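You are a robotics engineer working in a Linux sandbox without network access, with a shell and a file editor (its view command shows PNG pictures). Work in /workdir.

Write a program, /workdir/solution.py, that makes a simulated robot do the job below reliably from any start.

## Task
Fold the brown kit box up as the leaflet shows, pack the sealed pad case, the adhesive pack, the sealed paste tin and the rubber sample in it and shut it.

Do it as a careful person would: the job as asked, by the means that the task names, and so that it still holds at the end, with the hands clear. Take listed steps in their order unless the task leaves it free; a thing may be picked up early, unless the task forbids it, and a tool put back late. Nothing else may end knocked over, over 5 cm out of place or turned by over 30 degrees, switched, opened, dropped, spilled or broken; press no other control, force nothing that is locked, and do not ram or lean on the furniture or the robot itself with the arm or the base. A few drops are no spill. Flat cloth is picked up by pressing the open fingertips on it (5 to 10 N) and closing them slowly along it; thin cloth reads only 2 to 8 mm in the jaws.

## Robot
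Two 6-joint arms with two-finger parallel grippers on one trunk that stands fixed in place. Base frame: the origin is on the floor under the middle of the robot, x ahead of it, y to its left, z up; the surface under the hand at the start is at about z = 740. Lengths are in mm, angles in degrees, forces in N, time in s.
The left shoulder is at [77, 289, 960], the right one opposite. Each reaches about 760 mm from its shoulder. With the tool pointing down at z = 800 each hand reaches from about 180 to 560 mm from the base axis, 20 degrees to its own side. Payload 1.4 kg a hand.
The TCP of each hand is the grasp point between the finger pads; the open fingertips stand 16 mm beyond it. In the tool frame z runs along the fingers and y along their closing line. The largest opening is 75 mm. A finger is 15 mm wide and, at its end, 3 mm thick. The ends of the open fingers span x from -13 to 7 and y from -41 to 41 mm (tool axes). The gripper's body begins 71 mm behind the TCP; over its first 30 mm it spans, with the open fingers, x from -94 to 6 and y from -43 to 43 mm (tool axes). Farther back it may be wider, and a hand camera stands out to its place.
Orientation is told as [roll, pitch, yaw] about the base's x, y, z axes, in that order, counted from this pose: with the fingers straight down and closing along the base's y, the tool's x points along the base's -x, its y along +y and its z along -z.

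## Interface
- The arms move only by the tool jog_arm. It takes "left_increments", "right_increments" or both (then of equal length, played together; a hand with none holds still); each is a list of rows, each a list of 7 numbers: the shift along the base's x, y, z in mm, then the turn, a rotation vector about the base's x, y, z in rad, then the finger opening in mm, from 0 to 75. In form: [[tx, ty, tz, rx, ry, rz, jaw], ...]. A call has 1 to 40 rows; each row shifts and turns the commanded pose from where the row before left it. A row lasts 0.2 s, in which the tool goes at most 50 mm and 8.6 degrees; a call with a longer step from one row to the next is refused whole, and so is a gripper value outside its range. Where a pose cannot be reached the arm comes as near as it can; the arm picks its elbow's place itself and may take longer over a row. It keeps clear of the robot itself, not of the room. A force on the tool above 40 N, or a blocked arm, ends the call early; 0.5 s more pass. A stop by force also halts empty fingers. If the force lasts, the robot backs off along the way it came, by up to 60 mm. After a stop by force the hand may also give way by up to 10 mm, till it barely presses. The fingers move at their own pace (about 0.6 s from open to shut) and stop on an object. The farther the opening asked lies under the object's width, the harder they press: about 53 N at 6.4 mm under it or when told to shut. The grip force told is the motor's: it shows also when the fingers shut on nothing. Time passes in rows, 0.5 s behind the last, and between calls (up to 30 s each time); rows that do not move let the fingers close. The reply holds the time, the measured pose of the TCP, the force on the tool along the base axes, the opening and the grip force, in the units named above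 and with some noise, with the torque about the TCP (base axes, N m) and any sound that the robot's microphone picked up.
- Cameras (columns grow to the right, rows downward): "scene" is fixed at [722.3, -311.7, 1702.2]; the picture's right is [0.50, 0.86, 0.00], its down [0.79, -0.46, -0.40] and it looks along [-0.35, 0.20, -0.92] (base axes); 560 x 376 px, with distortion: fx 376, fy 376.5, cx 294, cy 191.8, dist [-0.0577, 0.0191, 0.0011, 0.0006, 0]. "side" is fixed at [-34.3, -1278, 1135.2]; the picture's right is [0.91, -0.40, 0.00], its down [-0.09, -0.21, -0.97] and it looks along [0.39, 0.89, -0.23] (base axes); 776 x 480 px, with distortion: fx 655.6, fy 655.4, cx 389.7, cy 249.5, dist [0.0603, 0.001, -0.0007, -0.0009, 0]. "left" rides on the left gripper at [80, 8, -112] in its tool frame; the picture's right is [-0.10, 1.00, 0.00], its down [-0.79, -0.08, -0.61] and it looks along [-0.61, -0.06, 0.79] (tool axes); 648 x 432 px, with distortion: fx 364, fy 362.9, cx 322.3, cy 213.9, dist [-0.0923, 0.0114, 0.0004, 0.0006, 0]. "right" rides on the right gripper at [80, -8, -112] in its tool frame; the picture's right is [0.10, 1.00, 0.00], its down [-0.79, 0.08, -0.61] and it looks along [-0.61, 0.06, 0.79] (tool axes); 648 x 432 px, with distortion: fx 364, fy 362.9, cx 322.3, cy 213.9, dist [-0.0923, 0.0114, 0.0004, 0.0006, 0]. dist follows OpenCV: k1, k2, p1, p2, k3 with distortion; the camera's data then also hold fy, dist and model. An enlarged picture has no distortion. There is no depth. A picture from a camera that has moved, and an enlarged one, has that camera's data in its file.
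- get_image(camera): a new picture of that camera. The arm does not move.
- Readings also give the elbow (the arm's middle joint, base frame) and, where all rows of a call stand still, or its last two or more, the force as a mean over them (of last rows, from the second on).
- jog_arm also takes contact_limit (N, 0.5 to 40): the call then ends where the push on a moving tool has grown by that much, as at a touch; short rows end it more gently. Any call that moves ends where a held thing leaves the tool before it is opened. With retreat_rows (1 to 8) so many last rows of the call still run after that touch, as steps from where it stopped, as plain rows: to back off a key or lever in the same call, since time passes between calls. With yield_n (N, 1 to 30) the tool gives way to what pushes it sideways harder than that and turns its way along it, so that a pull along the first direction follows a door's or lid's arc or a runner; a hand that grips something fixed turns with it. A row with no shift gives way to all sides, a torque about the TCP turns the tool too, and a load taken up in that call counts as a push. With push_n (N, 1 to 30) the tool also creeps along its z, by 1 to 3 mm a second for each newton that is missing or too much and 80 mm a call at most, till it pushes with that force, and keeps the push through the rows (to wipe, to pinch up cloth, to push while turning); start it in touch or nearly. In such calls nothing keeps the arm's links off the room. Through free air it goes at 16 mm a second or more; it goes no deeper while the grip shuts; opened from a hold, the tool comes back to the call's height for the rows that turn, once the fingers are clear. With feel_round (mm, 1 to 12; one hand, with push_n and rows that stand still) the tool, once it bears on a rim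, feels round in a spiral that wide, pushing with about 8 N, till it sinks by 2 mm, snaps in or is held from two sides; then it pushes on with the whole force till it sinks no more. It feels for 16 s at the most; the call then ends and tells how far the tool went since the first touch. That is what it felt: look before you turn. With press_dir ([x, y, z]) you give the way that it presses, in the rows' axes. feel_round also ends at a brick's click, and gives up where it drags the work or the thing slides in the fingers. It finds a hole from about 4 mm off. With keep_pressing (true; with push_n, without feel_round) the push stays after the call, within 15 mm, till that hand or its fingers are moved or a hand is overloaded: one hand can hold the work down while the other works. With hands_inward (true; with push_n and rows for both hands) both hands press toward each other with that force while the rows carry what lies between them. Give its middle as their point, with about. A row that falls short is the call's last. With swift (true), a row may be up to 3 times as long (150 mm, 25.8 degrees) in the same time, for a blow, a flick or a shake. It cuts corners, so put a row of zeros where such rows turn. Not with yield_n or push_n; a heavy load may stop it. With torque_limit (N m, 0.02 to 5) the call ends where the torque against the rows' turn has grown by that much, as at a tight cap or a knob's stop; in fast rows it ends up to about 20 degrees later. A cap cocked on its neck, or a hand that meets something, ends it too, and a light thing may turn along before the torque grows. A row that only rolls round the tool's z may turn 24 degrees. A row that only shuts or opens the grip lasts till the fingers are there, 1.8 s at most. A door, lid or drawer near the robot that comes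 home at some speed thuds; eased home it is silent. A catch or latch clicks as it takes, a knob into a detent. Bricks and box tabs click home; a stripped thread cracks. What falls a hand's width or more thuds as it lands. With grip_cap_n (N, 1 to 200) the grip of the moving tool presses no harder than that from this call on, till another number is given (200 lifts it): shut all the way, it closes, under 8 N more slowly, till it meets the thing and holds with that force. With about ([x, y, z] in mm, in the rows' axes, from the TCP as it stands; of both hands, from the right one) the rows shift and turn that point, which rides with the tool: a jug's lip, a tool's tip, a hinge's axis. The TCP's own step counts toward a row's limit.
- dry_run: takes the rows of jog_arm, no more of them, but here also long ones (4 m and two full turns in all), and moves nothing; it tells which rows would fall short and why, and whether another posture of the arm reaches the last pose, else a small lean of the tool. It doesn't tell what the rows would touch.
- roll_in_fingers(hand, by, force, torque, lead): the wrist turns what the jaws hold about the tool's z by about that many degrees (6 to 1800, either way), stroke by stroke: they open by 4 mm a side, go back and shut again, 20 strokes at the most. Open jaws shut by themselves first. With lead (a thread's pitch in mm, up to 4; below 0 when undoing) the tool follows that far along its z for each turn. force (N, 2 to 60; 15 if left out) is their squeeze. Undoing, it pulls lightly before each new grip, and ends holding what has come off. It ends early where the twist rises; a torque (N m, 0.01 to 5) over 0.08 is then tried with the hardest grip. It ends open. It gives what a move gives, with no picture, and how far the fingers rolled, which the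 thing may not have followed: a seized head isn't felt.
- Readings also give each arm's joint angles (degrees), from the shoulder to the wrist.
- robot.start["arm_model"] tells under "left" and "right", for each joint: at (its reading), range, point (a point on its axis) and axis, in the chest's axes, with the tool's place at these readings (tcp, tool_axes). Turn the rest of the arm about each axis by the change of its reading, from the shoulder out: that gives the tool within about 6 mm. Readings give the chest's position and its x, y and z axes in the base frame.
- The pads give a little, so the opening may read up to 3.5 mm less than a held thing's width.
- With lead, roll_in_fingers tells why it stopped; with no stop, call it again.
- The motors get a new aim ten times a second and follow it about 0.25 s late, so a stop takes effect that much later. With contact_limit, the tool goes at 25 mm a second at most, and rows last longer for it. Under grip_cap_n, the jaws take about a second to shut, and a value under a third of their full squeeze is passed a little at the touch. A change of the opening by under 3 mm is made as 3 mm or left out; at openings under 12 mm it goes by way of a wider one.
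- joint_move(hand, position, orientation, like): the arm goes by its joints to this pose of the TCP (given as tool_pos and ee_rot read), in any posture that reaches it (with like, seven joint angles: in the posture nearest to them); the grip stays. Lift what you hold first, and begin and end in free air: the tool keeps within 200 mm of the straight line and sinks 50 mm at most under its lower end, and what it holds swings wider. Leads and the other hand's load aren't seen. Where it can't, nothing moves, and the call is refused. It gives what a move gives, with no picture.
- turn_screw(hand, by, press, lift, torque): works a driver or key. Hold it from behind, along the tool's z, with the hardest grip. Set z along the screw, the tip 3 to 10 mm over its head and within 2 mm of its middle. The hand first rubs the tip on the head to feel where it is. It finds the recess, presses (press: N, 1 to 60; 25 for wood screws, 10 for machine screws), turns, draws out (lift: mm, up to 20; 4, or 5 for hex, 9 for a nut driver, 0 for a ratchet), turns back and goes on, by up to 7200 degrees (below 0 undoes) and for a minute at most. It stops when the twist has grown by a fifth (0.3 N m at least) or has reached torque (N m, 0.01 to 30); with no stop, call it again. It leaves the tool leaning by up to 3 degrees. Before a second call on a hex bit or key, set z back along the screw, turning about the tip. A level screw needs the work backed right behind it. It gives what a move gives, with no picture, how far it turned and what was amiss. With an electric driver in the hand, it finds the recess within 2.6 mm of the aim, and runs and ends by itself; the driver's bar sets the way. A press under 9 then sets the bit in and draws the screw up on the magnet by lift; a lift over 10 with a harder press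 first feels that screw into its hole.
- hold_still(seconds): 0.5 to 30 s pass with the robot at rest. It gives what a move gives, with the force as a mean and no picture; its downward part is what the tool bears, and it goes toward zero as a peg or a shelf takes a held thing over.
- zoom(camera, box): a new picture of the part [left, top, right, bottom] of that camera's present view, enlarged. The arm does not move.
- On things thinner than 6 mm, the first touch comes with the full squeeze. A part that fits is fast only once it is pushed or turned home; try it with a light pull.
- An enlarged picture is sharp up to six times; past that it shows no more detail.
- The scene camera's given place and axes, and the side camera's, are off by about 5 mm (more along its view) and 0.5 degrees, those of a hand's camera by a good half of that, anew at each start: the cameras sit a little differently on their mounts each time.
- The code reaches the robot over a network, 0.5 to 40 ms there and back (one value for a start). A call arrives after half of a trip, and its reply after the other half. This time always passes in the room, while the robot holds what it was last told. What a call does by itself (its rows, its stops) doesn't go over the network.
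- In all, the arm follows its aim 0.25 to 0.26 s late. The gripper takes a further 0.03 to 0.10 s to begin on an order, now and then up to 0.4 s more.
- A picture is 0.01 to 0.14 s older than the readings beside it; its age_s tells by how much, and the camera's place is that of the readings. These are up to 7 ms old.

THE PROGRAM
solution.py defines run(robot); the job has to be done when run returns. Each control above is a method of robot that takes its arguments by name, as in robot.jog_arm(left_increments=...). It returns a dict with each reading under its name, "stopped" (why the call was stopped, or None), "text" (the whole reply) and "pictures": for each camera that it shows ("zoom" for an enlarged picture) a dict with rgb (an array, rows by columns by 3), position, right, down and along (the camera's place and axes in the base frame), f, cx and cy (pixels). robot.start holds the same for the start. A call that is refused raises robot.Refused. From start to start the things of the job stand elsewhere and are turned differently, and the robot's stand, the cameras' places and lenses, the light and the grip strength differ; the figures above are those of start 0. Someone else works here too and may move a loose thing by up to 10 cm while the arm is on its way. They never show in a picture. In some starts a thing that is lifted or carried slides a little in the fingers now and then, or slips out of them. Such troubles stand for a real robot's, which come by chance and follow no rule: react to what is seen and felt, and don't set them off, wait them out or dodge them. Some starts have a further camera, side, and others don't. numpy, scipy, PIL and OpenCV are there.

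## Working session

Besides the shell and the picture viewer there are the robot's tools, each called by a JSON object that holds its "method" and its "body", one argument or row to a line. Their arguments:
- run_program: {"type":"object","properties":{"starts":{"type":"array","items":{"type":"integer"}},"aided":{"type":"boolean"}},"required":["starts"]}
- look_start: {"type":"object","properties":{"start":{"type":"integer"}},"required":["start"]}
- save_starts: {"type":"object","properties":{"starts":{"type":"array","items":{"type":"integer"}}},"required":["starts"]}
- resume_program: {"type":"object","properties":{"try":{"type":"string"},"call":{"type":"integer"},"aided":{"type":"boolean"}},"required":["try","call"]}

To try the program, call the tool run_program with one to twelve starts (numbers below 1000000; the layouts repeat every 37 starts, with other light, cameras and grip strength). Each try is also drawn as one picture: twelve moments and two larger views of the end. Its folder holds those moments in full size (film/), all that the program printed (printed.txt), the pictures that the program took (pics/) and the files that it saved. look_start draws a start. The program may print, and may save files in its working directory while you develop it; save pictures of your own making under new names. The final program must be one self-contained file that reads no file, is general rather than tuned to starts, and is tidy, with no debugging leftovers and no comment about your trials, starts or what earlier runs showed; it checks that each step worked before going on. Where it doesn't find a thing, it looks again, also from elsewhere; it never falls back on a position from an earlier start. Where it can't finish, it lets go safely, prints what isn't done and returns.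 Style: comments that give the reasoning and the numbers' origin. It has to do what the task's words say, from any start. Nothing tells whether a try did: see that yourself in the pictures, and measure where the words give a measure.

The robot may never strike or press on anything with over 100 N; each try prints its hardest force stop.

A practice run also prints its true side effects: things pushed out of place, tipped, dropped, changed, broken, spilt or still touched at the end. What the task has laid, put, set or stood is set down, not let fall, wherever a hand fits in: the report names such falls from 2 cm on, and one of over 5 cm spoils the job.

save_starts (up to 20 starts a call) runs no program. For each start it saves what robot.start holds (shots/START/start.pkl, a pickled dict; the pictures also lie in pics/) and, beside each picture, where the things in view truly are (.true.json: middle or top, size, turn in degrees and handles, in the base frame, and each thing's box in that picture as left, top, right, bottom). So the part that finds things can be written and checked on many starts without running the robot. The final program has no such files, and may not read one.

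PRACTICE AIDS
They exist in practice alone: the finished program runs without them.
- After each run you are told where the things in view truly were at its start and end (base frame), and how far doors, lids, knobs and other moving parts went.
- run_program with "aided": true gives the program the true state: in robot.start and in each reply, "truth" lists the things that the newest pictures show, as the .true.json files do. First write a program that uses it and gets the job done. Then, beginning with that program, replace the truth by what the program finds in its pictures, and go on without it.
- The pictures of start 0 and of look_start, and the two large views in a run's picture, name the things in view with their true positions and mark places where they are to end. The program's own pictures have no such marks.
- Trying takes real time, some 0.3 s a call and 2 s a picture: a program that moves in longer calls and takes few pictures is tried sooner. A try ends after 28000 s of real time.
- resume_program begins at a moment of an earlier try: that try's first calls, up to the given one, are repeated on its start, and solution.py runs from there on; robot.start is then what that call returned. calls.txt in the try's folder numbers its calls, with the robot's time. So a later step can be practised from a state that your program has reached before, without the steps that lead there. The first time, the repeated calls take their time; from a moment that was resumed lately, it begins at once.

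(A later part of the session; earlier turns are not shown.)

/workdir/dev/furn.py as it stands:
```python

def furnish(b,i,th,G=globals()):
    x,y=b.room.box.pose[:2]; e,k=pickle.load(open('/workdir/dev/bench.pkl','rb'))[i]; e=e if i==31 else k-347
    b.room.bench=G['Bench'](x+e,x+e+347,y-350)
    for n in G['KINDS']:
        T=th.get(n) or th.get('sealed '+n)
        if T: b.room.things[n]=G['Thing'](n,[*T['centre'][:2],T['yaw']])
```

```bash
cd /workdir; cat dev/f1.py dev/dbg2.py; cat src/9z_run.py
```

```text
def traced(f,what):
    def g(b,*a):
        p0=tpose(b); mv=b.move; print(f.__name__,*[x.name+str(x.pose.round()) if isinstance(x,Thing) else round(x) if isinstance(x,float) else x for x in a],'n%d'%b.robot.n,b.room.box.pose.round(),end='\n    ')
        def move(h,ks,*x,**k):
            try: mv(h,ks,*x,**k)
            finally: print(h[0]+'%.0f'%b.arms[h].gap,what(b),end=' | ')
        b.move=move
        try: return f(b,*a)
        finally: del b.move; print('=>',what(b),'d',*(tpose(b)-p0).astype(int),'t%.0f'%b.robot.t)
    return g
def LID_(b): return hs(b,'back','lid','flap')
lift_lid=traced(lift_lid,LID_); tuck_lid=traced(tuck_lid,LID_); roll_front=traced(roll_front,lambda b:hs(b,'front','top','inner'))
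_carry=traced(carry,lambda b:'')
def tthing(b,n):
    t=b.robot.T.get(n) or b.robot.T.get('sealed '+n); return np.r_[t['centre'],t.get('yaw',0)].round() if t else None
def carry(b,thing,*a):
    t0=tthing(b,thing.name); r=_carry(b,thing,*a); print('    true',t0,'->',tthing(b,thing.name),'hoped',r.pose.round()); return r
_mr=make_room
def make_room(b,planner,*a,**k):
    t=time.process_time()
    try: return _mr(b,planner,*a,**k)
    except Trouble: print('   no room at',b.room.box.pose.round(),b.room.bench,{short(k):round(v) for k,v in b.room.box.angles.items() if v>3}); raise
    finally: t=time.process_time()-t; t>25 and print('   cpu',planner.__name__,round(t))
def run(robot):
    b=rig(robot); DBG['errs']=1; done=b.extra.setdefault('done',0)
    try:
        for i,(what,step) in list(enumerate(STEPS))[done:globals().get('LAST',9)]:
            trouble=attempt(b,step)
            if trouble: ck(b,'fail'); say('STOP',what,trouble); break
            b.extra['done']=i+1; print('==',what,ang(b),b.room.box.pose.round(),tpose(b).round()); ck(b,str(i+1))
        else:
            clear_hands(b); b.picture('scene'); say('DONE',ang(b))
        zoom_at(b,'scene',b.room.box.point(0,0,30),220)
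    except Exception: say(traceback.format_exc()[-900:]); ck(b,'fail')
    dump()

import pickle,base64,time,zlib
np.set_printoptions(precision=1,suppress=True,linewidth=200)
TN={'right side':'near','left side':'far','right front ear':'near front ear','right back ear':'near back ear','left front ear':'far front ear','left back ear':'far back ear',
 'front wall':'front','wall top':'top','inner wall':'inner','back wall':'back','lid':'lid','lid flap':'flap','right lid wing':'near wing','left lid wing':'far wing'}
DBG=dict(trace=None,looks=False)
import builtins,traceback
LOGF=open('log.txt','w')
def print(*a,**k): builtins.print(*a,**k,file=LOGF); LOGF.flush()
def say(*a): print(*a); builtins.print(*a)
class Counted:
    def __init__(s,r,n0): s._r=r; s.n=n0; s.start=r.start; s.Refused=r.Refused; s.T={}; s.note(r.start)
    def note(s,rep):
        s.now={t['name']:t for t in rep.get('truth',[])}; s.T.update(s.now); s.t=rep.get('time_s',getattr(s,'t',0))
        for k,v in rep.items():
            if 'sound' in k or 'hear' in k or 'micro' in k: print('   SOUND',k,v,s.t)
    def __getattr__(s,k):
        f=getattr(s._r,k)
        def g(**kw):
            s.n+=1; rep=f(**kw); s.note(rep); return rep
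        return g
def hinges(b,now=False): return {TN[n[14:]]:t['now'] for n,t in (b.robot.now if now else b.robot.T).items() if 'now' in t and n[14:] in TN}
def short(n): return ''.join(w[0] for w in n.split()) if ' ' in n else n
def ang(b,*names):
    d=hinges(b); return ' '.join('%s=%.0f'%(short(n),d[n]) for n in (names or [n for n in HINGES if abs(d.get(n,0))>1.5]) if n in d)
def errs(b):
    d=hinges(b,True); a=b.room.box.angles.get
    return ' '.join('%s:%.0f/%.0f~%.0f'%(short(n),a(n),d[n],b.belief.doubt(n)) for n in d if abs(a(n)-d[n])>3.5 and abs(a(n)-d[n])>1.5*b.belief.doubt(n))
def ck(b,name):
    pickle.dump(dict(n=b.robot.n,a={h:b.arms[h].__dict__ for h in HANDS},T=b.robot.T,x=b.belief.x,P=b.belief.P,loose=b.belief.loose,clicks=b.clicks,bench=tuple(b.room.bench),extra=getattr(b,'extra',{}),things={k:t.__dict__ for k,t in b.room.things.items()}),open('ck_%s.pkl'%name,'wb')); print('CK',name,b.robot.n,'t%.0f'%b.robot.t)
def restore(b,st):
    b.arms={}; b.clicks=st.get('clicks',0); b.extra=st['extra']
    for h in HANDS: b.arms[h]=Arm.__new__(Arm); b.arms[h].adrift=False; b.arms[h].__dict__.update(st['a'][h])
    b.room=Room(b.arms); b.belief=Belief(); b.belief.x,b.belief.P=st['x'],st['P']; b.belief.loose=st.get('loose',b.belief.loose); b.room.bench=Bench(*st['bench']); b.believe()
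    for k,d in st.get('things',{}).items(): b.room.things[k]=Thing.__new__(Thing); b.room.things[k].__dict__.update(d)
def rig(robot):
    st=pickle.loads(zlib.decompress(base64.b64decode(CK))) if CK else None
    r=Counted(robot,st['n'] if st else 0)
    if st is None:
        b=Rig(r); b.extra={}; return b
    b=Rig.__new__(Rig); b.robot=r; b.reply=robot.start; r.T={**st['T'],**r.T}; restore(b,st)
    return b
_send,_update,_look=Rig.send,Belief.update,Rig.look
def _s(b,h,*a,**k):
    try: _send(b,h,*a,**k)
    finally:
        t=DBG['trace'] and DBG['trace'](b)
        if t: print('  ',t)
LOG=[]
def _u(bel,pic,*a,**k):
    x,P=bel.x.copy(),bel.P.copy(); f=_update(bel,pic,*a,**k); LOG.append((pic.camera,pic.links,np.packbits(pic.free>0),x,P.astype(np.float32),bel.x.copy(),DBG.get('n'))); return f
_picture=Rig.picture
def _p(b,*a,**k): p=_picture(b,*a,**k); DBG['n']=(p.position,hinges(b,True)); return p
def _l(b,cam,*a,**k):
    f=_look(b,cam,*a,**k); e=errs(b)
    if DBG['looks'] or f is None or e and DBG.get('errs'): print('   look',b.robot.n,cam,'%.2f'%f.share if f else 'FAILED',e)
    return f
def dump(): open('looks.pkl','wb').write(zlib.compress(pickle.dumps(LOG)))
Rig.send,Belief.update,Rig.look,Rig.picture=_s,_u,_l,_p
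CAMS={}
def zoom_at(b,cam,P,half):
    if cam not in CAMS: CAMS[cam]=b.robot.get_image(camera=cam)['pictures'][cam]
    pic=CAMS[cam]; C=(P-pic['position'])@np.stack([pic['right'],pic['down'],pic['along']],1); u,v=pic['f']*C[:2]/C[2]+[pic['cx'],pic['cy']]; w=half*pic['f']/C[2]; a=pic['rgb'].shape[0]/pic['rgb'].shape[1]
    return b.robot.zoom(camera=cam,box=[float(u-w),float(v-w*a),float(u+w),float(v+w*a)])['pictures']['zoom']
def state(b,h,name):
    A=b.arms[h]; p,R=A.pose(); o,ax=b.room.box.crease(name); out,up=cross(UP,ax),UP; e=R[:,1]*np.sign(R[:,1]@out); i=p-e*A.gap/2-o
    return 'r%.0f i%.0f,%.0f gap%.1f g%.0f F%.0f a%.0f'%(atan(e@up,e@out),-i@out,i@up+1.5,A.gap,A.grip,-A.force()[2],hinges(b).get(name,np.nan))
def tipzoom(b,h,out,half=22,both=False):
    A=b.arms[h]; R=A.pose()[1]; s=0 if both else np.sign(R[:,1]@out); place,axes=MOUNT[h]; pic=b.robot.start.get('pictures',{}).get(h) or dict(f=364,cx=322,cy=214)
    C=(np.array([0,s*A.gap/2,-4.])-place)@axes; u,v=pic['f']*C[:2]/C[2]+[pic['cx'],pic['cy']]; w=half*pic['f']/C[2]
    b.robot.zoom(camera=h,box=[float(u-w),float(v-w*2/3),float(u+w),float(v+w*2/3)])

MODE=[0]
def tpose(b):
    t=b.robot.T.get('brown kit box'); return np.r_[t['centre'][:2],wrap(t['yaw']+180)] if t and 'yaw' in t else np.zeros(3)
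def logged(f,label,what):
    def g(b,*a):
        p0=tpose(b); S=[]; mv=b.move
        def move(h,*x,**k):
            try: mv(h,*x,**k)
            finally: A=b.arms[h]; S.append('%.0f/%.0f/%s'%(A.gap,A.grip,what(b,a,p0)))
        b.move=move
        try: return f(b,*a)
        finally: del b.move; print(label(*a),'|',*S,'=>',what(b,a,p0),'d',*np.round(tpose(b)-p0).astype(int),'t%.0f'%b.robot.t)
    return g
def hs(b,*n): d=hinges(b); return ','.join('%.0f'%d.get(k,np.nan) for k in n)
pinch=logged(pinch,lambda n,k,*g:'%s %s %s'%(k.__name__,short(n),g),lambda b,a,p:hs(b,*(('front','top','inner') if a[0]=='top' else a[:1])))
shift=logged(shift,lambda g,grip:'shift %s %s'%(g.round(),grip),lambda b,a,p:hs(b,a[1][0]))
fold_ear=logged(fold_ear,lambda n,g:'ear %s %s'%(short(n),g),lambda b,a,p:hs(b,a[0],PANELS[a[0]].parent)+',y%.0f'%(tpose(b)-p)[2])
def truthify(b,*names):
    d=hinges(b)
    for n in names or d: b.belief.folded(n,d[n],1.5)
    b.belief.moved(4); b.believe()
def mv(b,h,ks,*a,**k):
    for _ in range(3):
        try: return b.move(h,ks,*a,**k)
        except Stopped as e:
            print(str(e)[:70])
            if 'held thing' not in str(e): return
def closeview(b,h,P,want,n=1500):
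    """pose whose camera sees P from about direction `want` (from P to camera)"""
    rg=np.random.default_rng(0); arm=b.arms[h]; place,axes=MOUNT[h]; out=[]
    for dx,dy,z,spin,tilt,side in rg.uniform([-150,-200,0,-180,0,0],[150,50,150,180,45,360],(n*4,6)):
        p=P+[dx,dy,z]; R=tool(spin,tilt,side); c=p+R@place; C=(P-c)@(R@axes)
        if C[2]<50 or abs(C[0]/C[2])>.6 or not -.45<C[1]/C[2]<.1: continue
        d=norm(c-P); out.append((d+600*(1-(c-P)@want/d),Key(p,R,75)))
    for s,k in sorted(out,key=lambda o:o[0]):
        if b.room.margin(h,[k],need=15)>15 and b.route(h,k)[0]>8: print('view',round(s)); return k
def hz(b,h,P,half):
    pic=b.picture(h); eye,axes=b.belief.camera(pic); C=(P-eye)@axes; u,v=364*C[:2]/C[2]+[322,214]; w=half*364/C[2]
    b.robot.zoom(camera=h,box=[float(u-w),float(v-w*2/3),float(u+w),float(v+w*2/3)])
def H(b): d=hinges(b); return ','.join('%.1f'%d[k] for k in ('front','top','inner','near','far'))


# ---------------------------------------------------------------- the job

STEPS = (('find the blank', survey), ('raise the side walls', raise_sides), ('fold the ears in', fold_ears),
         ('roll the front wall over', fold_front), ('fold the wings and the flap', fold_wings),
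         ('raise the lid', raise_lid), ('pack the four things', pack), ('shut the lid', shut_lid))


def clear_hands(rig):
    for hand in HANDS:
        with suppress(Trouble, rig.robot.Refused):
            if rig.arms[hand].jaw < 75 or rig.arms[hand].wrench.any():
                rig.escape(hand)
    for hand in HANDS:
        with suppress(Trouble, rig.robot.Refused):
            rig.park(hand)


def attempt(rig, step):
    """Each step starts from what it sees, so one that went wrong can be begun again. Returns the last trouble."""
    for _ in range(3):
        try:
            return step(rig)
        except (Trouble, rig.robot.Refused) as error:
            print('trouble:', error)
            trouble = error
            clear_hands(rig)
            rig.belief.moved(10)
            rig.look('scene')
    return trouble


def run(robot):
    rig = Rig(robot)
    for i, (_, step) in enumerate(STEPS):
        trouble = attempt(rig, step)
        if trouble:
            print(f'Stopped: {trouble}. Not done:', ', '.join(name for name, _ in STEPS[i:]))
            return
    clear_hands(rig)
    print('The box is folded, packed and shut.')
```

```bash
cd /workdir; ls runs | tail -8; for s in 16 5; do echo == $s; grep -n "CK" runs/092_start$s/log.txt; awk '/CK 3/{f=1} f' runs/092_start$s/log.txt | cut -c1-200 | head -70; done
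```

```text
090_start33
091_start33
092_start0
092_start10
092_start16
092_start21
092_start33
092_start5
== 16
2:CK 1 30 t50
14:CK 2 155 t271
36:CK 3 369 t647
120:CK fail 691 t1269
CK 3 369 t647
shift [ 439. -173.    0.] ('near', 0, 1, 0) | 75/0/82 2/55/91 2/55/90 75/0/83 75/0/83 => 83 d 40 38 -9 t677
roll_front (-58, 1, -15, 42) ('far', 0, 1, 0) (60, 10, 10, -90, 18) n378 [ 440. -174.   -0.]
    r75 0,16,1 | r2 0,16,1 | r2 0,16,1 | l0 0,16,1 | l0 -0,16,1 | l0 9,32,8 | l0 16,33,8 | l0 27,29,6 | l0 53,26,5 | l15 80,23,4 | l50 90,25,4 | l47 90,41,11 | l37 90,75,16 | l29 90,91,24 | l18 90,86,
l18 90,87,58 | r2 90,88,58 | l13 90,88,74 | l12 90,86,76 | the inner wall did not go down
l75 87,74,56 | l75 52,49,39 | r75 52,49,39 | r75 52,49,39 |    look 410 left 0.97 inner:60/39~5 top:30/49~4 ffe:88/81~3
=> 52,49,39 d -3 -3 -1 t737
roll_front (-45, 1, -15, 42) ('far', 0, 1, 0) (74, 10, 20, -90, 18) n410 [ 439. -175.   -0.]
       look 413 right 0.77 ffe:88/81~3 inner:60/39~5 top:30/49~4
r75 52,49,39 | r2 50,48,39 | r2 50,48,39 |    look 418 left 0.91 inner:78/39~5 top:8/48~4
l71 50,48,39 | l32 75,55,41 | l29 91,55,46 | l18 87,71,66 | l10 88,71,68 | l6 88,72,83 | the inner wall did not go down
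l74 88,73,87 | l75 52,49,46 | r75 52,49,46 | r75 52,49,46 |    look 431 left 0.98 top:56/49~4 ffe:88/81~3
=> 52,49,46 d 0 10 -2 t780
roll_front (-45, 1, -15, 42) ('far', 0, 1, 0) (74, 10, 20, -90, 18) n431 [ 438. -165.   -3.]
       look 434 right 0.82 ffe:88/81~3 top:56/49~4
r75 52,49,46 | r2 51,49,46 | r2 51,49,46 |    look 439 left 0.92 nfe:88/84~3
l71 51,49,46 | l37 90,47,46 | l29 90,43,61 | l19 90,42,71 | l13 90,41,82 | l5 90,65,50 | left hand: stopped in row 4 (left hand): the held thing left the tool; the commanded pose is now the measured o
l5 91,68,50 | r2 91,70,50 | the inner wall did not go down
l75 53,40,47 | l75 52,40,47 | r75 52,40,47 | r75 52,40,47 |    look 456 left 0.91 inner:58/47~6 top:30/40~4 ffe:88/81~3
=> 52,40,47 d -3 -2 0 t826
roll_front (-45, 1, -15, 42) ('far', 0, 1, 0) (74, 10, 10, -90, 18) n456 [ 434. -169.   -3.]
       look 459 right 0.81 ffe:88/81~3 inner:58/47~6 top:30/40~4
r75 52,40,47 | r2 51,40,47 | r2 51,40,47 |    look 464 left 0.91 inner:78/47~5 top:7/40~4
l71 51,40,47 | l32 68,53,49 | l28 88,55,59 | l17 86,57,78 | l10 87,64,78 | l7 88,66,85 | the inner wall did not go down
l74 88,67,92 | l75 52,49,50 | r75 52,49,50 | r75 52,49,50 |    look 477 left 0.99 nfe:88/84~2 ffe:88/81~3
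=> 52,49,50 d -4 10 -2 t868
trouble: the tabs do not catch in their slots
roll_front (-45, 1, -15, 42) ('far', 0, 1, 0) (74, 10, 20, -90, 18) n479 [ 430. -158.   -5.]
       look 481 right 0.82 ffe:88/81~3 nfe:88/84~2
r75 52,49,50 | r2 51,49,50 | r2 51,49,50 |    look 486 left 0.94 nfe:88/84~2
l71 51,49,50 | l36 90,46,50 | l29 90,44,60 | l19 90,42,72 | l13 90,41,84 | l6 74,52,61 | left hand: stopped in row 3 (left hand): the held thing left the tool; the commanded pose is now the measured o
l6 78,52,62 | r2 80,52,62 | the inner wall did not go down
l74 74,52,65 | l75 49,49,50 | r75 49,49,50 | r75 49,49,50 |    look 503 left 0.88 ffe:88/80~3
=> 49,49,50 d -3 -1 0 t914
roll_front (-45, 1, -15, 42) ('far', 0, 1, 0) (74, 10, 20, -90, 18) n503 [ 427. -158.   -5.]
       look 506 right 0.83 ffe:88/80~3
r75 49,49,50 | r2 49,49,50 | r2 49,49,50 |    look 511 left 0.95 top:40/49~5
l72 49,49,50 | l36 90,48,49 | l28 91,48,49 | l19 90,48,54 | l10 91,51,53 | l7 90,54,53 | the inner wall did not go down
l75 87,66,69 | l75 52,49,50 | r75 52,49,50 | r75 52,49,50 |    look 524 left 1.00 inner:65/50~5 top:35/49~4 ffe:88/81~3
=> 52,49,50 d -4 -1 0 t954
roll_front (-45, 1, -15, 42) ('far', 0, 1, 0) (74, 10, 20, -90, 18) n524 [ 423. -158.   -5.]
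       look 527 right 0.82 ffe:88/81~3 inner:65/50~5 top:35/49~4
r75 52,49,50 | r2 51,49,50 | r2 51,49,50 |    look 532 left 0.96 top:36/49~3 inner:64/50~4 nfe:88/84~3
l71 51,49,50 | l35 90,47,49 | l28 91,47,51 | l19 90,47,57 | l10 91,51,54 | l7 90,53,54 | the inner wall did not go down
l75 87,66,69 | l75 52,49,50 | r75 52,49,50 | r75 52,49,50 |    look 545 left 0.99 inner:59/50~6 ffe:88/81~3
=> 52,49,50 d -2 -1 0 t993
roll_front (-45, 1, -15, 42) ('far', 0, 1, 0) (74, 10, 20, -90, 18) n545 [ 420. -160.   -4.]
       look 548 right 0.82 ffe:88/81~3 inner:59/50~6
r75 52,49,50 | r2 51,49,50 | r2 51,49,50 |    look 553 left 0.95 top:42/49~4 inner:58/50~4 nfe:88/84~3
l72 51,50,51 | l36 90,46,50 | l28 90,44,61 | l19 90,42,72 | l13 90,40,84 | l6 73,51,63 | left hand: stopped in row 4 (left hand): the held thing left the tool; the commanded pose is now the measured o
l6 81,51,62 | r2 83,51,62 | the inner wall did not go down
l75 76,52,65 | l75 50,49,51 | r75 50,49,51 | r75 50,49,51 |    look 570 left 0.92 ffe:88/80~3
=> 50,49,51 d -4 -1 1 t1038
trouble: the tabs do not catch in their slots
roll_front (-45, 1, -15, 42) ('far', 0, 1, 0) (74, 10, 20, -90, 18) n572 [ 416. -161.   -4.]
       look 574 right 0.83 ffe:88/80~3
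r75 50,49,51 | r2 49,49,50 | r2 49,49,50 |    look 579 left 0.96 nfe:88/84~3
l69 49,49,50 | l37 90,47,50 | l29 90,44,60 | l19 90,42,72 | l12 90,40,88 | l6 77,54,61 | left hand: stopped in row 4 (left hand): the held thing left the tool; the commanded pose is now the measured o
l6 84,54,61 | r2 88,54,61 | the inner wall did not go down
l74 86,54,63 | l75 52,49,51 | r75 52,49,51 | r75 52,49,51 |    look 596 left 0.97 inner:66/51~5 top:35/49~4 ffe:88/81~3
=> 52,49,51 d -4 0 -1 t1084
roll_front (-45, 1, -15, 42) ('far', 0, 1, 0) (74, 10, 20, -90, 18) n596 [ 414. -160.   -5.]
       look 599 right 0.79 ffe:88/81~3 inner:66/51~5 top:35/49~4
r75 52,49,51 | r2 51,49,51 | r2 51,49,51 |    look 604 left 0.92 top:35/49~4 inner:65/51~4 nfe:88/84~3
l71 51,49,51 | l35 90,46,51 | l29 90,46,58 | l19 90,44,71 | l12 90,41,87 | l9 90,42,96 | r2 90,45,98 | r75 90,48,98 | r75 90,50,98 | right hand: right hand out of reach, approached as far as the arm c
   look 616 right 0.97 top:72/54~1 inner:108/98~1
r0 90,56,98 | r0 89,86,78 | right hand: stopped in row 9 (left hand): the held thing left the tool; the commanded pose is now the measured one
l75 80,58,59 | l75 80,58,59 | r75 80,56,64 | r75 52,49,58 |    look 630 left 0.98 nfe:89/84~1 inner:78/58~5 top:29/49~4 ffe:89/81~1
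=> 52,49,58 d 28 7 -5 t1138
roll_front (-45, 1, -28, 42) ('far', 30, 1, 0) (74, 0, 20, 90, 18) n630 [ 440. -155.   -9.]
== 5
2:CK 1 30 t48
11:CK 2 120 t202
23:CK 3 200 t390
90:CK fail 512 t984
CK 3 200 t390
roll_front (-30, 1, -15, 42) ('far', 0, 1, 0) (74, 20, 20, -90, 18) n200 [ 383. -160.   -0.]
    r75 0,14,0 | r2 0,14,0 | r2 0,14,0 | l0 0,14,0 | l0 0,14,0 | l0 0,20,4 | left hand: stopped in row 7 (left hand): the force on the tool passed its limit at 40 N (the readings are from after the st
left hand: stopped in row 7 (left hand): the force on the tool passed its limit at 40 N (the readings are from after the stop); the commanded pose is now the measured one
l74 28,32,9 | l75 8,14,1 | r75 8,14,1 | r75 8,14,1 | => 8,14,1 d 3 -8 1 t428
roll_front (-30, 1, -15, 42) ('far', 0, 1, 0) (74, 20, 20, -90, 18) n220 [ 387. -168.    1.]
    r75 8,14,1 | r2 8,14,1 | r2 8,14,1 | l0 8,14,1 | l0 8,14,1 | l0 22,28,7 | l0 40,20,2 | l0 62,18,1 | l15 88,18,1 | l49 91,27,4 | l46 91,39,9 | l40 91,71,9 | l28 91,76,9 | l18 91,80,9 | l10 91,80,7 
l75 52,45,-0 | l75 52,45,-0 | r75 52,45,-0 | r75 52,45,-0 |    look 248 left 0.95 inner:54/-0~16 top:38/45~4
=> 52,45,-0 d -3 -4 1 t482
roll_front (-30, 1, -15, 42) ('far', 0, 1, 0) (74, 20, 20, -90, 18) n248 [ 383. -174.    2.]
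       look 251 right 0.77 inner:54/-0~16 top:38/45~4
r75 52,45,-0 | r2 51,45,-0 | r2 51,45,-0 |    look 256 left 0.90 inner:45/-0~5 top:9/45~4
l0 52,45,-0 | l0 52,45,-0 | l0 57,45,-0 | l15 82,50,1 | l50 77,51,2 | l47 84,59,2 | l40 87,69,1 | l28 91,82,12 | l18 91,83,12 | l10 91,83,12 | l5 91,83,21 | the inner wall did not go down
l74 87,86,24 | l75 50,48,9 | r75 50,48,9 | r75 50,48,9 |    look 274 left 0.98 inner:32/9~4 top:28/48~4
=> 50,48,9 d -2 1 -1 t532
roll_front (-30, 1, -15, 42) ('far', 0, 1, 0) (74, 20, 20, -90, 18) n274 [ 380. -172.    1.]
       look 277 right 0.82 inner:32/9~4 top:28/48~4
r75 50,48,9 | r2 50,48,9 | r2 50,48,9 |    look 282 left 0.92 top:28/48~3 inner:32/9~4
l0 50,48,9 | l0 50,48,9 | l0 57,48,9 | l16 78,52,9 | l50 73,53,10 | l46 78,68,11 | l40 90,69,12 | l28 91,73,14 | l18 91,77,18 | l10 91,77,18 | l6 91,78,18 | the inner wall did not go down
l74 85,82,22 | l75 50,48,9 | r75 50,48,9 | r75 50,48,9 |    look 300 left 0.95 inner:26/9~11 nfe:88/84~2 top:29/48~12
=> 50,48,9 d -3 0 0 t579
trouble: the tabs do not catch in their slots
roll_front (-30, 1, -15, 42) ('far', 0, 1, 0) (74, 20, 20, -90, 18) n302 [ 379. -174.    1.]
       look 304 right 0.82 inner:20/9~7 top:36/48~8
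r75 50,48,9 | r2 50,48,9 | r2 50,48,9 | l0 50,48,9 | l0 50,48,9 | l0 58,48,9 | l16 77,53,10 | l50 72,53,10 | l47 78,69,11 | l39 90,70,12 | l29 91,73,13 | l18 91,78,17 | l10 91,78,17 | l6 91,80,19 | th
l74 86,84,21 | l75 49,48,9 | r74 49,48,9 | r74 49,48,9 |    look 327 left 0.92 inner:29/9~5 top:30/48~5
=> 49,48,9 d -1 1 -1 t628
roll_front (-30, 1, -15, 42) ('far', 0, 1, 0) (74, 20, 20, -90, 18) n327 [ 377. -172.    0.]
       look 330 right 0.83 inner:29/9~5 top:30/48~5
r74 49,48,9 | r2 49,48,9 | r2 49,48,9 |    look 335 left 0.93 top:31/48~4 inner:28/9~5
l0 49,48,9 | l0 49,48,9 | l0 56,48,9 | l15 78,52,9 | l50 72,54,10 | l46 78,68,11 | l38 90,69,12 | l28 91,78,17 | l18 91,79,16 | l10 91,79,16 | l6 91,81,19 | the inner wall did not go down
l74 86,84,20 | l75 49,48,9 | r75 49,48,9 | r75 49,48,9 |    look 353 left 0.94 top:28/48~13 front:54/49~2
=> 49,48,9 d 0 -1 0 t675
roll_front (-30, 1, -15, 42) ('far', 0, 1, 0) (74, 20, 20, -90, 18) n353 [ 376. -172.   -0.]
       look 356 right 0.82 front:54/49~2 top:28/48~13
r75 49,48,9 | r2 49,48,9 | r2 49,48,9 | l0 49,48,9 | l0 49,48,9 | l0 56,48,9 | l15 76,52,9 | l50 70,53,10 | l47 74,71,11 | l40 88,71,11 | l30 91,72,12 | l18 91,77,18 | l10 91,77,18 | l7 91,78,18 | the
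l74 85,82,21 | l74 48,48,9 | r75 48,48,9 | r75 48,48,9 |    look 379 left 0.98 nfe:88/84~2
=> 48,48,9 d -2 0 0 t723
roll_front (-30, 1, -15, 42) ('far', 0, 1, 0) (74, 20, 20, -90, 18) n379 [ 375. -171.   -0.]
       look 382 right 0.83 nfe:88/84~2
r75 48,48,9 | r2 48,48,9 | r2 48,48,9 |    look 387 left 0.91 nfe:88/84~2
l0 48,48,9 | l0 48,48,9 | l0 56,48,9 | l15 77,52,9 | l50 72,53,9 | l47 78,67,10 | l37 90,69,11 | l28 91,73,13 | l18 91,77,17 | l10 91,78,17 | l7 91,79,17 | the inner wall did not go down
l74 86,83,21 | l75 49,48,9 | r75 49,48,9 | r75 49,48,9 |    look 405 left 0.98 inner:37/9~4 top:25/48~4
=> 49,48,9 d 0 0 0 t775
trouble: the tabs do not catch in their slots
roll_front (-30, 1, -15, 42) ('far', 0, 1, 0) (74, 20, 20, -90, 18) n407 [ 375. -175.   -1.]
       look 409 right 0.83 inner:35/9~4 top:25/48~3
r75 49,48,9 | r2 49,48,9 | r2 49,48,9 |    look 414 left 0.96 top:26/48~3 inner:34/9~4
l0 49,48,9 | l0 49,48,9 | l0 56,48,9 | l15 78,52,9 | l50 72,53,9 | l47 78,68,11 | l37 90,69,12 | l28 91,73,13 | l18 91,77,18 | l10 91,78,17 | l5 91,79,17 | the inner wall did not go down
l74 86,82,22 | l75 49,48,9 | r75 49,48,9 | r75 49,48,9 | => 49,48,9 d -1 0 -1 t823
roll_front (-45, 1, -5, 42) ('far', 30, -1, 20) (74, 20, 20, -90, 18) n432 [ 372. -172.   -1.]
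    r75 49,48,9 | r2 49,48,9 | r2 49,48,9 | l0 49,48,9 | l0 49,48,9 | l0 58,48,9 | l16 77,53,10 | l50 71,54,10 | l47 76,68,10 | l40 87,70,10 | l29 91,72,13 | l18 91,74,16 | l10 91,76,16 | l6 91,76,16 
l74 82,81,17 | l75 52,48,9 | r75 52,48,9 | r75 52,48,9 |    look 458 left 0.95 inner:43/9~4 top:22/48~4
=> 52,48,9 d -1 -1 0 t876
roll_front (-45, 1, -5, 42) ('far', 30, -1, 20) (74, 20, 20, -90, 18) n458 [ 371. -173.   -1.]
       look 461 right 0.93 inner:38/9~9 front:59/52~3 top:18/48~10
r75 52,48,9 | r2 51,48,9 | r2 51,48,9 |    look 466 left 0.97 top:24/48~9 inner:36/9~9
l0 51,48,9 | l0 51,48,9 | l0 59,48,9 | l15 77,51,9 | l50 71,54,9 | l47 79,66,10 | l38 90,67,10 | l30 91,72,14 | l18 91,75,16 | l9 91,76,16 | l6 91,78,16 | the inner wall did not go down
l74 76,84,16 | l75 50,48,9 | r74 50,48,9 | r74 50,48,9 |    look 484 left 0.99 inner:32/9~5 top:27/48~4
=> 50,48,9 d 0 -1 1 t928
roll_front (-45, 1, -5, 42) ('far', 30, -1, 20) (74, 20, 20, -90, 18) n484 [ 374. -173.   -0.]
       look 487 right 0.90 inner:32/9~4 top:28/48~4
r74 50,48,9 | r2 49,48,9 | r2 49,48,9 |    look 492 left 0.89 top:28/48~4 inner:31/9~4
l0 49,48,9 | l0 49,48,9 | l0 56,48,9 | l16 78,52,9 | l50 72,53,9 | l47 80,66,10 | l38 90,67,10 | l28 91,72,14 | l18 91,75,15 | l10 91,76,15 | l5 91,77,15 | the inner wall did not go down
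l75 80,82,16 | l75 52,48,9 | r75 52,48,9 | r75 52,48,9 |    look 510 left 0.97 inner:33/9~4 top:28/48~4
=> 52,48,9 d -2 -1 0 t981
trouble: the tabs do not catch in their slots
CK fail 512 t984
STOP roll the front wall over the tabs do not catch in their slots
```

```bash
cd /workdir; for s in 33 10 21; do echo == $s; grep "CK 3" runs/092_start$s/log.txt; awk '/CK 3/{f=1} f' runs/092_start$s/log.txt | grep -A3 -m1 roll_front | cut -c1-330; done; cat dev/off.py dev/ed.py; sed -n 1,140p src/4a_see.py
```

```text
== 33
CK 3 227 t425
roll_front (-30, 1, -15, 42) ('far', 0, 1, 0) (74, 20, 20, -90, 18) n227 [ 373. -189.   -6.]
    r75 1,18,0 | r2 0,18,0 | r2 0,18,0 | l0 0,18,0 | l0 0,18,0 | l0 10,38,9 | l0 15,37,8 | l0 34,27,4 | l0 57,27,4 | l15 84,27,3 | l50 90,31,6 | l48 90,41,14 | l39 90,33,60 | l30 90,25,87 | l21 91,22,101 | l15 90,20,111 | l13 90,23,115 | the inner wall did not go down
l75 88,32,98 | l75 52,20,60 | r75 52,20,60 | r75 52,20,60 |    look 256 left 0.99 inner:39/60~5 top:42/20~5
=> 52,20,60 d -3 -3 1 t475
== 10
CK 3 194 t375
roll_front (-58, 1, -15, 42) ('far', 0, 1, 0) (74, 10, 10, -90, 18) n194 [ 405. -168.   -0.]
    r75 0,17,0 | r2 0,17,0 | r2 0,17,0 | l0 0,17,0 | l0 -0,18,1 | l0 10,36,9 | l0 16,36,9 | l0 33,27,4 | l0 56,25,3 | l15 84,25,3 | l50 90,29,5 | l47 90,44,12 | l37 90,41,54 | l29 91,38,80 | l20 91,31,101 | l15 90,30,111 | l12 90,31,119 | the inner wall did not go down
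l75 88,33,100 | l75 52,21,61 | r75 52,21,61 | r75 52,21,61 | => 52,21,61 d -1 -5 1 t426
roll_front (-58, 1, -15, 42) ('far', 0, 1, 0) (74, 10, 20, -90, 18) n222 [ 405. -172.    1.]
== 21
CK 3 261 t471
roll_front (-45, 1, -15, 42) ('far', 0, 1, 0) (74, 10, 20, -90, 18) n261 [ 423. -205.   -3.]
    r75 0,16,1 | r2 0,16,1 | r2 0,16,1 | l0 0,16,1 | l0 -0,16,1 | l0 9,32,8 | l0 14,32,8 | l0 30,27,5 | l0 52,25,4 | l15 81,24,4 | l50 90,25,5 | l47 90,40,11 | l37 90,33,58 | l30 90,25,85 | l21 91,20,100 | l16 91,19,109 | l12 90,22,116 | the inner wall did not go down
l75 88,30,101 | l75 52,19,61 | r75 52,19,61 | r75 52,19,61 |    look 290 left 0.94 nfe:88/83~3
=> 52,19,61 d 1 -8 2 t523
import sys,pickle,glob,json,time
for f in sorted(glob.glob('/workdir/src/[0-9]*.py')): exec(compile(open(f).read(),f,'exec'))
np.set_printoptions(precision=1,suppress=True,linewidth=200)
exec(open('/workdir/dev/tl.py').read())
class FR:
    def __init__(s,st): s.start=st
def setpose(a,key):
    q=link_angles(a.hand,key.p,key.R,a.cal)[0]; a.q=a.goal=q; a.aim=q+give(a.hand,q,key.wrench); a.jaw=key.jaw; a.p,a.R=fk(a.hand,q)[:2]; a.sent=(a.p,a.R)
exec(open('/workdir/dev/furn.py').read())
def fake(i):
    s,th=load(i); c,y=boxpose(th); b=Rig(FR(s)); b.room.box=Box([*c,wrap(np.degrees(y))]); furnish(b,i,th)
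    for h in HANDS: setpose(b.arms[h],PARK[h])
    return b
def overlay(bel,pic,fit=None):
    eye,axes=bel.camera(pic); e=visible_edges(bel.box(),eye); q=pic.pixels(e.point,eye,axes)
    im=((np.exp(pic.logs)-12)*(.6+.4*pic.free[...,None])).clip(0,255).astype(np.uint8)[...,::-1].copy()
    for (x,y),w,o in zip(q,e.wide,e.outline): cv2.circle(im,(int(x*8),int(y*8)),9,(0,0,255) if w else (255,0,255) if o else (255,80,0),-1,cv2.LINE_AA,3)
    return im
def sheet(ims,cols,w=480):
    ims=[cv2.resize(a,(w,w*2//3),interpolation=cv2.INTER_AREA) for a in ims]
    while len(ims)%cols: ims.append(ims[0]*0)
    cv2.imwrite('/tmp/m.png',np.vstack([np.hstack(ims[i:i+cols]) for i in range(0,len(ims),cols)]))
import zlib,os
def looks(run):
    d=sorted(glob.glob(f'/workdir/runs/{run}*'))[0]; L=pickle.loads(zlib.decompress(open(d+'/looks.pkl','rb').read())); J=[]
    for f in sorted(glob.glob(d+'/pics/*.json'),key=lambda f:int(os.path.basename(f).split('_')[0])):
        if 'true' in f or 'zoom' in f: continue
        j=json.load(open(f)); J.append((f,j))
    out=[]; k=0
    for cam,links,free,x,P,x1,(pos,truth) in L:
        m=[i for i in range(len(J)) if J[i][0].endswith(cam+'.json') and norm(np.array(J[i][1]['position'])-pos)<.08]
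        if not m or cam=='scene': out.append(None); continue
        i=next((i for i in m if i>k),m[-1]); k=i; f,j=J[i]
        def make(f=f,j=j,cam=cam,links=links,free=free,x=x,P=P):
            j=dict(j,rgb=cv2.imread(f[:-4]+'png')[...,::-1]); p=Picture(cam,j); p.links=links; p.free=np.unpackbits(free)[:p.free.size].reshape(p.free.shape).astype(np.float32)
            b=Belief(); b.x,b.P=x.copy(),P.astype(float); return p,b
        out.append((os.path.basename(f)[:-5],make,truth,x1))
    return [o for o in out if o]
def ckload(run,name):
    st=pickle.load(open(sorted(glob.glob(f'/workdir/runs/{run}*'))[0]+f'/ck_{name}.pkl','rb')); b=Rig.__new__(Rig); b.arms={}
    for h in HANDS: b.arms[h]=Arm.__new__(Arm); b.arms[h].__dict__.update(st['a'][h])
    b.room=Room(b.arms); b.belief=Belief(); b.belief.x,b.belief.P=st['x'],st['P']; b.room.bench=Bench(*st['bench']); b.believe()
    for k,d in st.get('things',{}).items(): b.room.things[k]=Thing.__new__(Thing); b.room.things[k].__dict__.update(d)
    return b
def JT(hand,q):
    p,R,P,A=fk(hand,q); return np.concatenate([cross(A,p-R@TIP-P)/1000,A],-1)
def sub(f,a,b,n=1):
    f='/workdir/'+f; s=open(f).read(); assert a in s,(f,a); open(f,'w').write(s.replace(a,b,n))
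def cut(f,a,b,new):
    f='/workdir/'+f; s=open(f).read(); i=s.index(a); j=s.index(b,i) if b else len(s); open(f,'w').write(s[:i]+new+s[j:])


# ---------------------------------------------------------------- seeing the box

# A hand camera's place (from the tip) and axes in the tool frame, from the task's figures.
MOUNT = {'left': (np.array([80, 8, -128.]), turn(np.degrees([-.4964, -.5474, 1.6015]))),
         'right': (np.array([80, -8, -128.]), turn(np.degrees([-.5333, -.4837, 1.4155])))}
CARD_TAN = .42    # card is this much redder than the grey bench, as log(R/B), under any colour cast


class Picture:
    """A picture without its distortion. `links` are the arm's angles if the camera rides on one."""

    def __init__(self, camera, data):
        self.camera, self.links = camera, None
        self.position = np.array(data['position'], float)
        self.axes = Rotation.from_matrix(np.stack([data['right'], data['down'], data['along']], 1)).as_matrix()
        self.f, self.centre = .94 * data['f'], np.array([data['cx'], data['cy']])
        lens, ideal = (np.array([[fx, 0, data['cx']], [0, fy, data['cy']], [0, 0, 1.]])
                       for fx, fy in ((data['f'], data.get('fy', data['f'])), (self.f, self.f)))
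        height, width = data['rgb'].shape[:2]
        x, y = cv2.initUndistortRectifyMap(lens, np.array(data.get('dist', [0.] * 5), float), None, ideal,
                                           (width, height), cv2.CV_32FC1)
        rgb = cv2.remap(data['rgb'].astype(np.float32), x, y, cv2.INTER_LINEAR, borderMode=cv2.BORDER_REPLICATE)
        self.logs = np.log(cv2.GaussianBlur(rgb, (0, 0), .8) + 12)
        self.tan, self.light = self.logs[..., 0] - self.logs[..., 2], self.logs.mean(-1)
        self.free = ((x > 1) & (y > 1) & (x < width - 2) & (y < height - 2)).astype(np.float32)

    def pixels(self, points, eye, axes):
        seen = (points - eye) @ axes
        return (self.f * seen[..., :2] / np.maximum(seen[..., 2:], 1) + self.centre).clip(-9e3, 9e3).astype(np.float32)

    def hide(self, balls, radii, eye, axes):
        """Blanks out what these balls cover."""
        depth = (balls - eye) @ axes[:, 2]
        for pixel, radius, z, reach in zip(self.pixels(balls, eye, axes), radii, depth, norm(balls - eye)):
            if z > radius + 12 and reach < 1.7 * z:
                cv2.circle(self.free, tuple(int(c) for c in pixel), int(self.f * radius * reach / z ** 2), 0, -1)


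def sample(image, pixels):
    return cv2.remap(image, pixels[..., 0], pixels[..., 1], cv2.INTER_LINEAR)


def make_marks():
    """Points every 6 mm along the panels' outlines: their panel, place and outward normal when flat."""
    marks = []
    for index, panel in enumerate(PANELS.values()):
        for a, b in zip(panel.outline, np.roll(panel.outline, -1, 0)):
            count = int(norm(b - a) / 6)
            normal = np.array([b[1] - a[1], a[0] - b[0]]) / norm(b - a)
            marks += [(index, *(a + (b - a) * (i + .5) / count), 0, *normal, 0) for i in range(count)]
    marks = np.array(marks)
    return marks[:, 0].astype(int), marks[:, 1:4], marks[:, 4:]


def carries(hinge, name):
    return name is not None and (name == hinge or carries(hinge, PANELS[name].parent))


MARK_PANEL, MARK_PLACE, MARK_NORMAL = make_marks()
CARRIES = np.array([[carries(hinge, name) for hinge in HINGES] for name in PANELS])
Edges = namedtuple('Edges', 'panel point across wide outline slope')


def visible_edges(box, eye):
    """The card's edges as seen from `eye`. `across` leads off the panel in the picture. An `outline` edge
    has the bench behind it, a `wide` one more than a slit of it; the others have more card behind them.
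    `slope` is the shift along `across` for a shift or turn of the camera and a turn of each crease."""
    R, t = (np.array(part) for part in zip(*box.frames().values()))
    k, flat_eye = MARK_PANEL, np.einsum('pi,pij->pj', eye - t, R)
    upper = (flat_eye[k, 2] > CARD / 2) != (dot(flat_eye[k] - MARK_PLACE, MARK_NORMAL) > 0)
    flat = MARK_PLACE + CARD * upper[:, None] * UP
    across = cross(cross(UP, MARK_NORMAL), flat - flat_eye[k])
    across *= (np.sign(dot(across, 4 * MARK_NORMAL + (upper[:, None] - .5) * CARD * UP)) / norm(across))[:, None]
    ray, across = np.einsum('nij,nj->ni', R[k], flat - flat_eye[k]), np.einsum('nij,nj->ni', R[k], across)

    # How far behind the edge the line of sight meets each other panel: at the edge and 2.5 and 7 mm beside it.
    rays = ray + np.array([0, 2.5, 7])[:, None, None] * across
    behind = np.full((len(R), 3, len(k)), np.inf)
    for j, (normal, offset) in enumerate(BOUNDS.values()):
        way = rays @ R[j]
        reach = (CARD / 2 - flat_eye[j, 2]) / (way[..., 2] + 1e-9)
        met = ((flat_eye[j, :2] + reach[..., None] * way[..., :2]) @ normal.T < offset).all(-1) & (reach > 0) & (k != j)
        behind[j] = np.where(met, (reach - 1) * norm(ray), np.inf)
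    at, near, far = behind.min(0)
    angled = np.abs(dot(R[k, :, 2], R[behind[:, 1].argmin(0), :, 2])) < cos(30)
    keep = (at > -4) & (near > -6) & ((near > 12) | angled)

    k, ray, across = k[keep], ray[keep], across[keep]
    parents = [list(PANELS).index(PANELS[name].parent) for name in HINGES]
    pivots = np.array([R[j] @ PANELS[name].pivot + t[j] for j, name in zip(parents, HINGES)])
    axes = np.array([R[j] @ PANELS[name].axis for j, name in zip(parents, HINGES)])
    folding = (cross(eye + ray, across) @ axes.T - across @ cross(axes, pivots).T) * CARRIES[k]
    slope = np.c_[-across, np.radians(-cross(ray, across)), np.radians(folding)]
    return Edges(k, eye + ray, across, np.isinf(np.minimum(near, far))[keep], np.isinf(near)[keep], slope)


def edge_noise(pixel_mm, wide, outline):
    """Where card lies behind card, either side of the 3 mm cut face may be taken for the edge."""
    return .5 * pixel_mm + np.where(wide, .4, np.where(outline, .9, 1.5))


Fit = namedtuple('Fit', 'score change information share found sought')
GOOD_FIT = .6    # the share of the outline that has to be found


def fit_edges(picture, eye, axes, angles, spread, change):
    """Moves the camera (relative to the box) and the creases until the model's edges lie on the picture's.
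    `spread` is the covariance of that change. The search across each edge narrows step by step."""
    prior, steps, search = np.linalg.inv(spread), np.linspace(-1, 1, 33), spread
    for shrink in .6 * .3 ** np.arange(6):
        here, turned = eye + change[:3], turn(change[3:6]) @ axes
        edges = visible_edges(Box([0, 0, 0], dict(zip(HINGES, angles + change[6:]))), here)
        pixel_mm = (edges.point - here) @ turned[:, 2] / picture.f
        doubt = np.sqrt(dot(edges.slope @ search, edges.slope))
        reach = np.minimum(2 * doubt + 2 + 1.5 * pixel_mm, 45)
        use = (sample(picture.free, picture.pixels(edges.point[None], here, turned))[0] > .99) & (pixel_mm > .05)
        use &= edges.wide | (reach < np.where(edges.outline, 4, 14))
        if use.sum() < 15:
            return Fit(-np.inf, change, 0 * prior, 0., *np.zeros((2, len(PANELS))))
        panel, point, across, wide, outline, slope = (part[use] for part in edges)
        pixel_mm, doubt, reach = pixel_mm[use], doubt[use], reach[use]
        offsets, half = reach[:, None] * steps, np.maximum(1.5 * pixel_mm, reach / 16)[:, None]
        on, off = (picture.pixels(point[:, None] + (offsets + s * half)[..., None] * across[:, None], here, turned)
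                   for s in (-1, 1))
        # Card against the bench shows in the colour, card against card only in the brightness.
        strength = np.where(outline[:, None], (sample(picture.tan, on) - sample(picture.tan, off)) / .3,
                            np.abs(sample(picture.light, on) - sample(picture.light, off)) / .14)
        strength *= np.minimum(sample(picture.free, on), sample(picture.free, off)) > .99
        best = (np.sqrt(strength.clip(0)) * (1 - .25 * steps ** 2)).argmax(1)
        rows = np.arange(len(best))
        offset, clear = offsets[rows, best], strength[rows, best] > .3
        noise = edge_noise(pixel_mm, wide, outline)
        move = np.zeros(len(change))
        for scale in (.7, .4, .25, .15):
            miss = (offset - slope @ move) / np.maximum(1.5 * noise, scale * doubt)
            weight = clear / (1 + miss ** 2) ** 2 / (noise ** 2 + (.1 * doubt) ** 2) / 6    # neighbours err alike
            information = slope.T @ (slope * weight[:, None])
            move = np.linalg.solve(information + prior, slope.T @ (weight * offset) - prior @ change)
```

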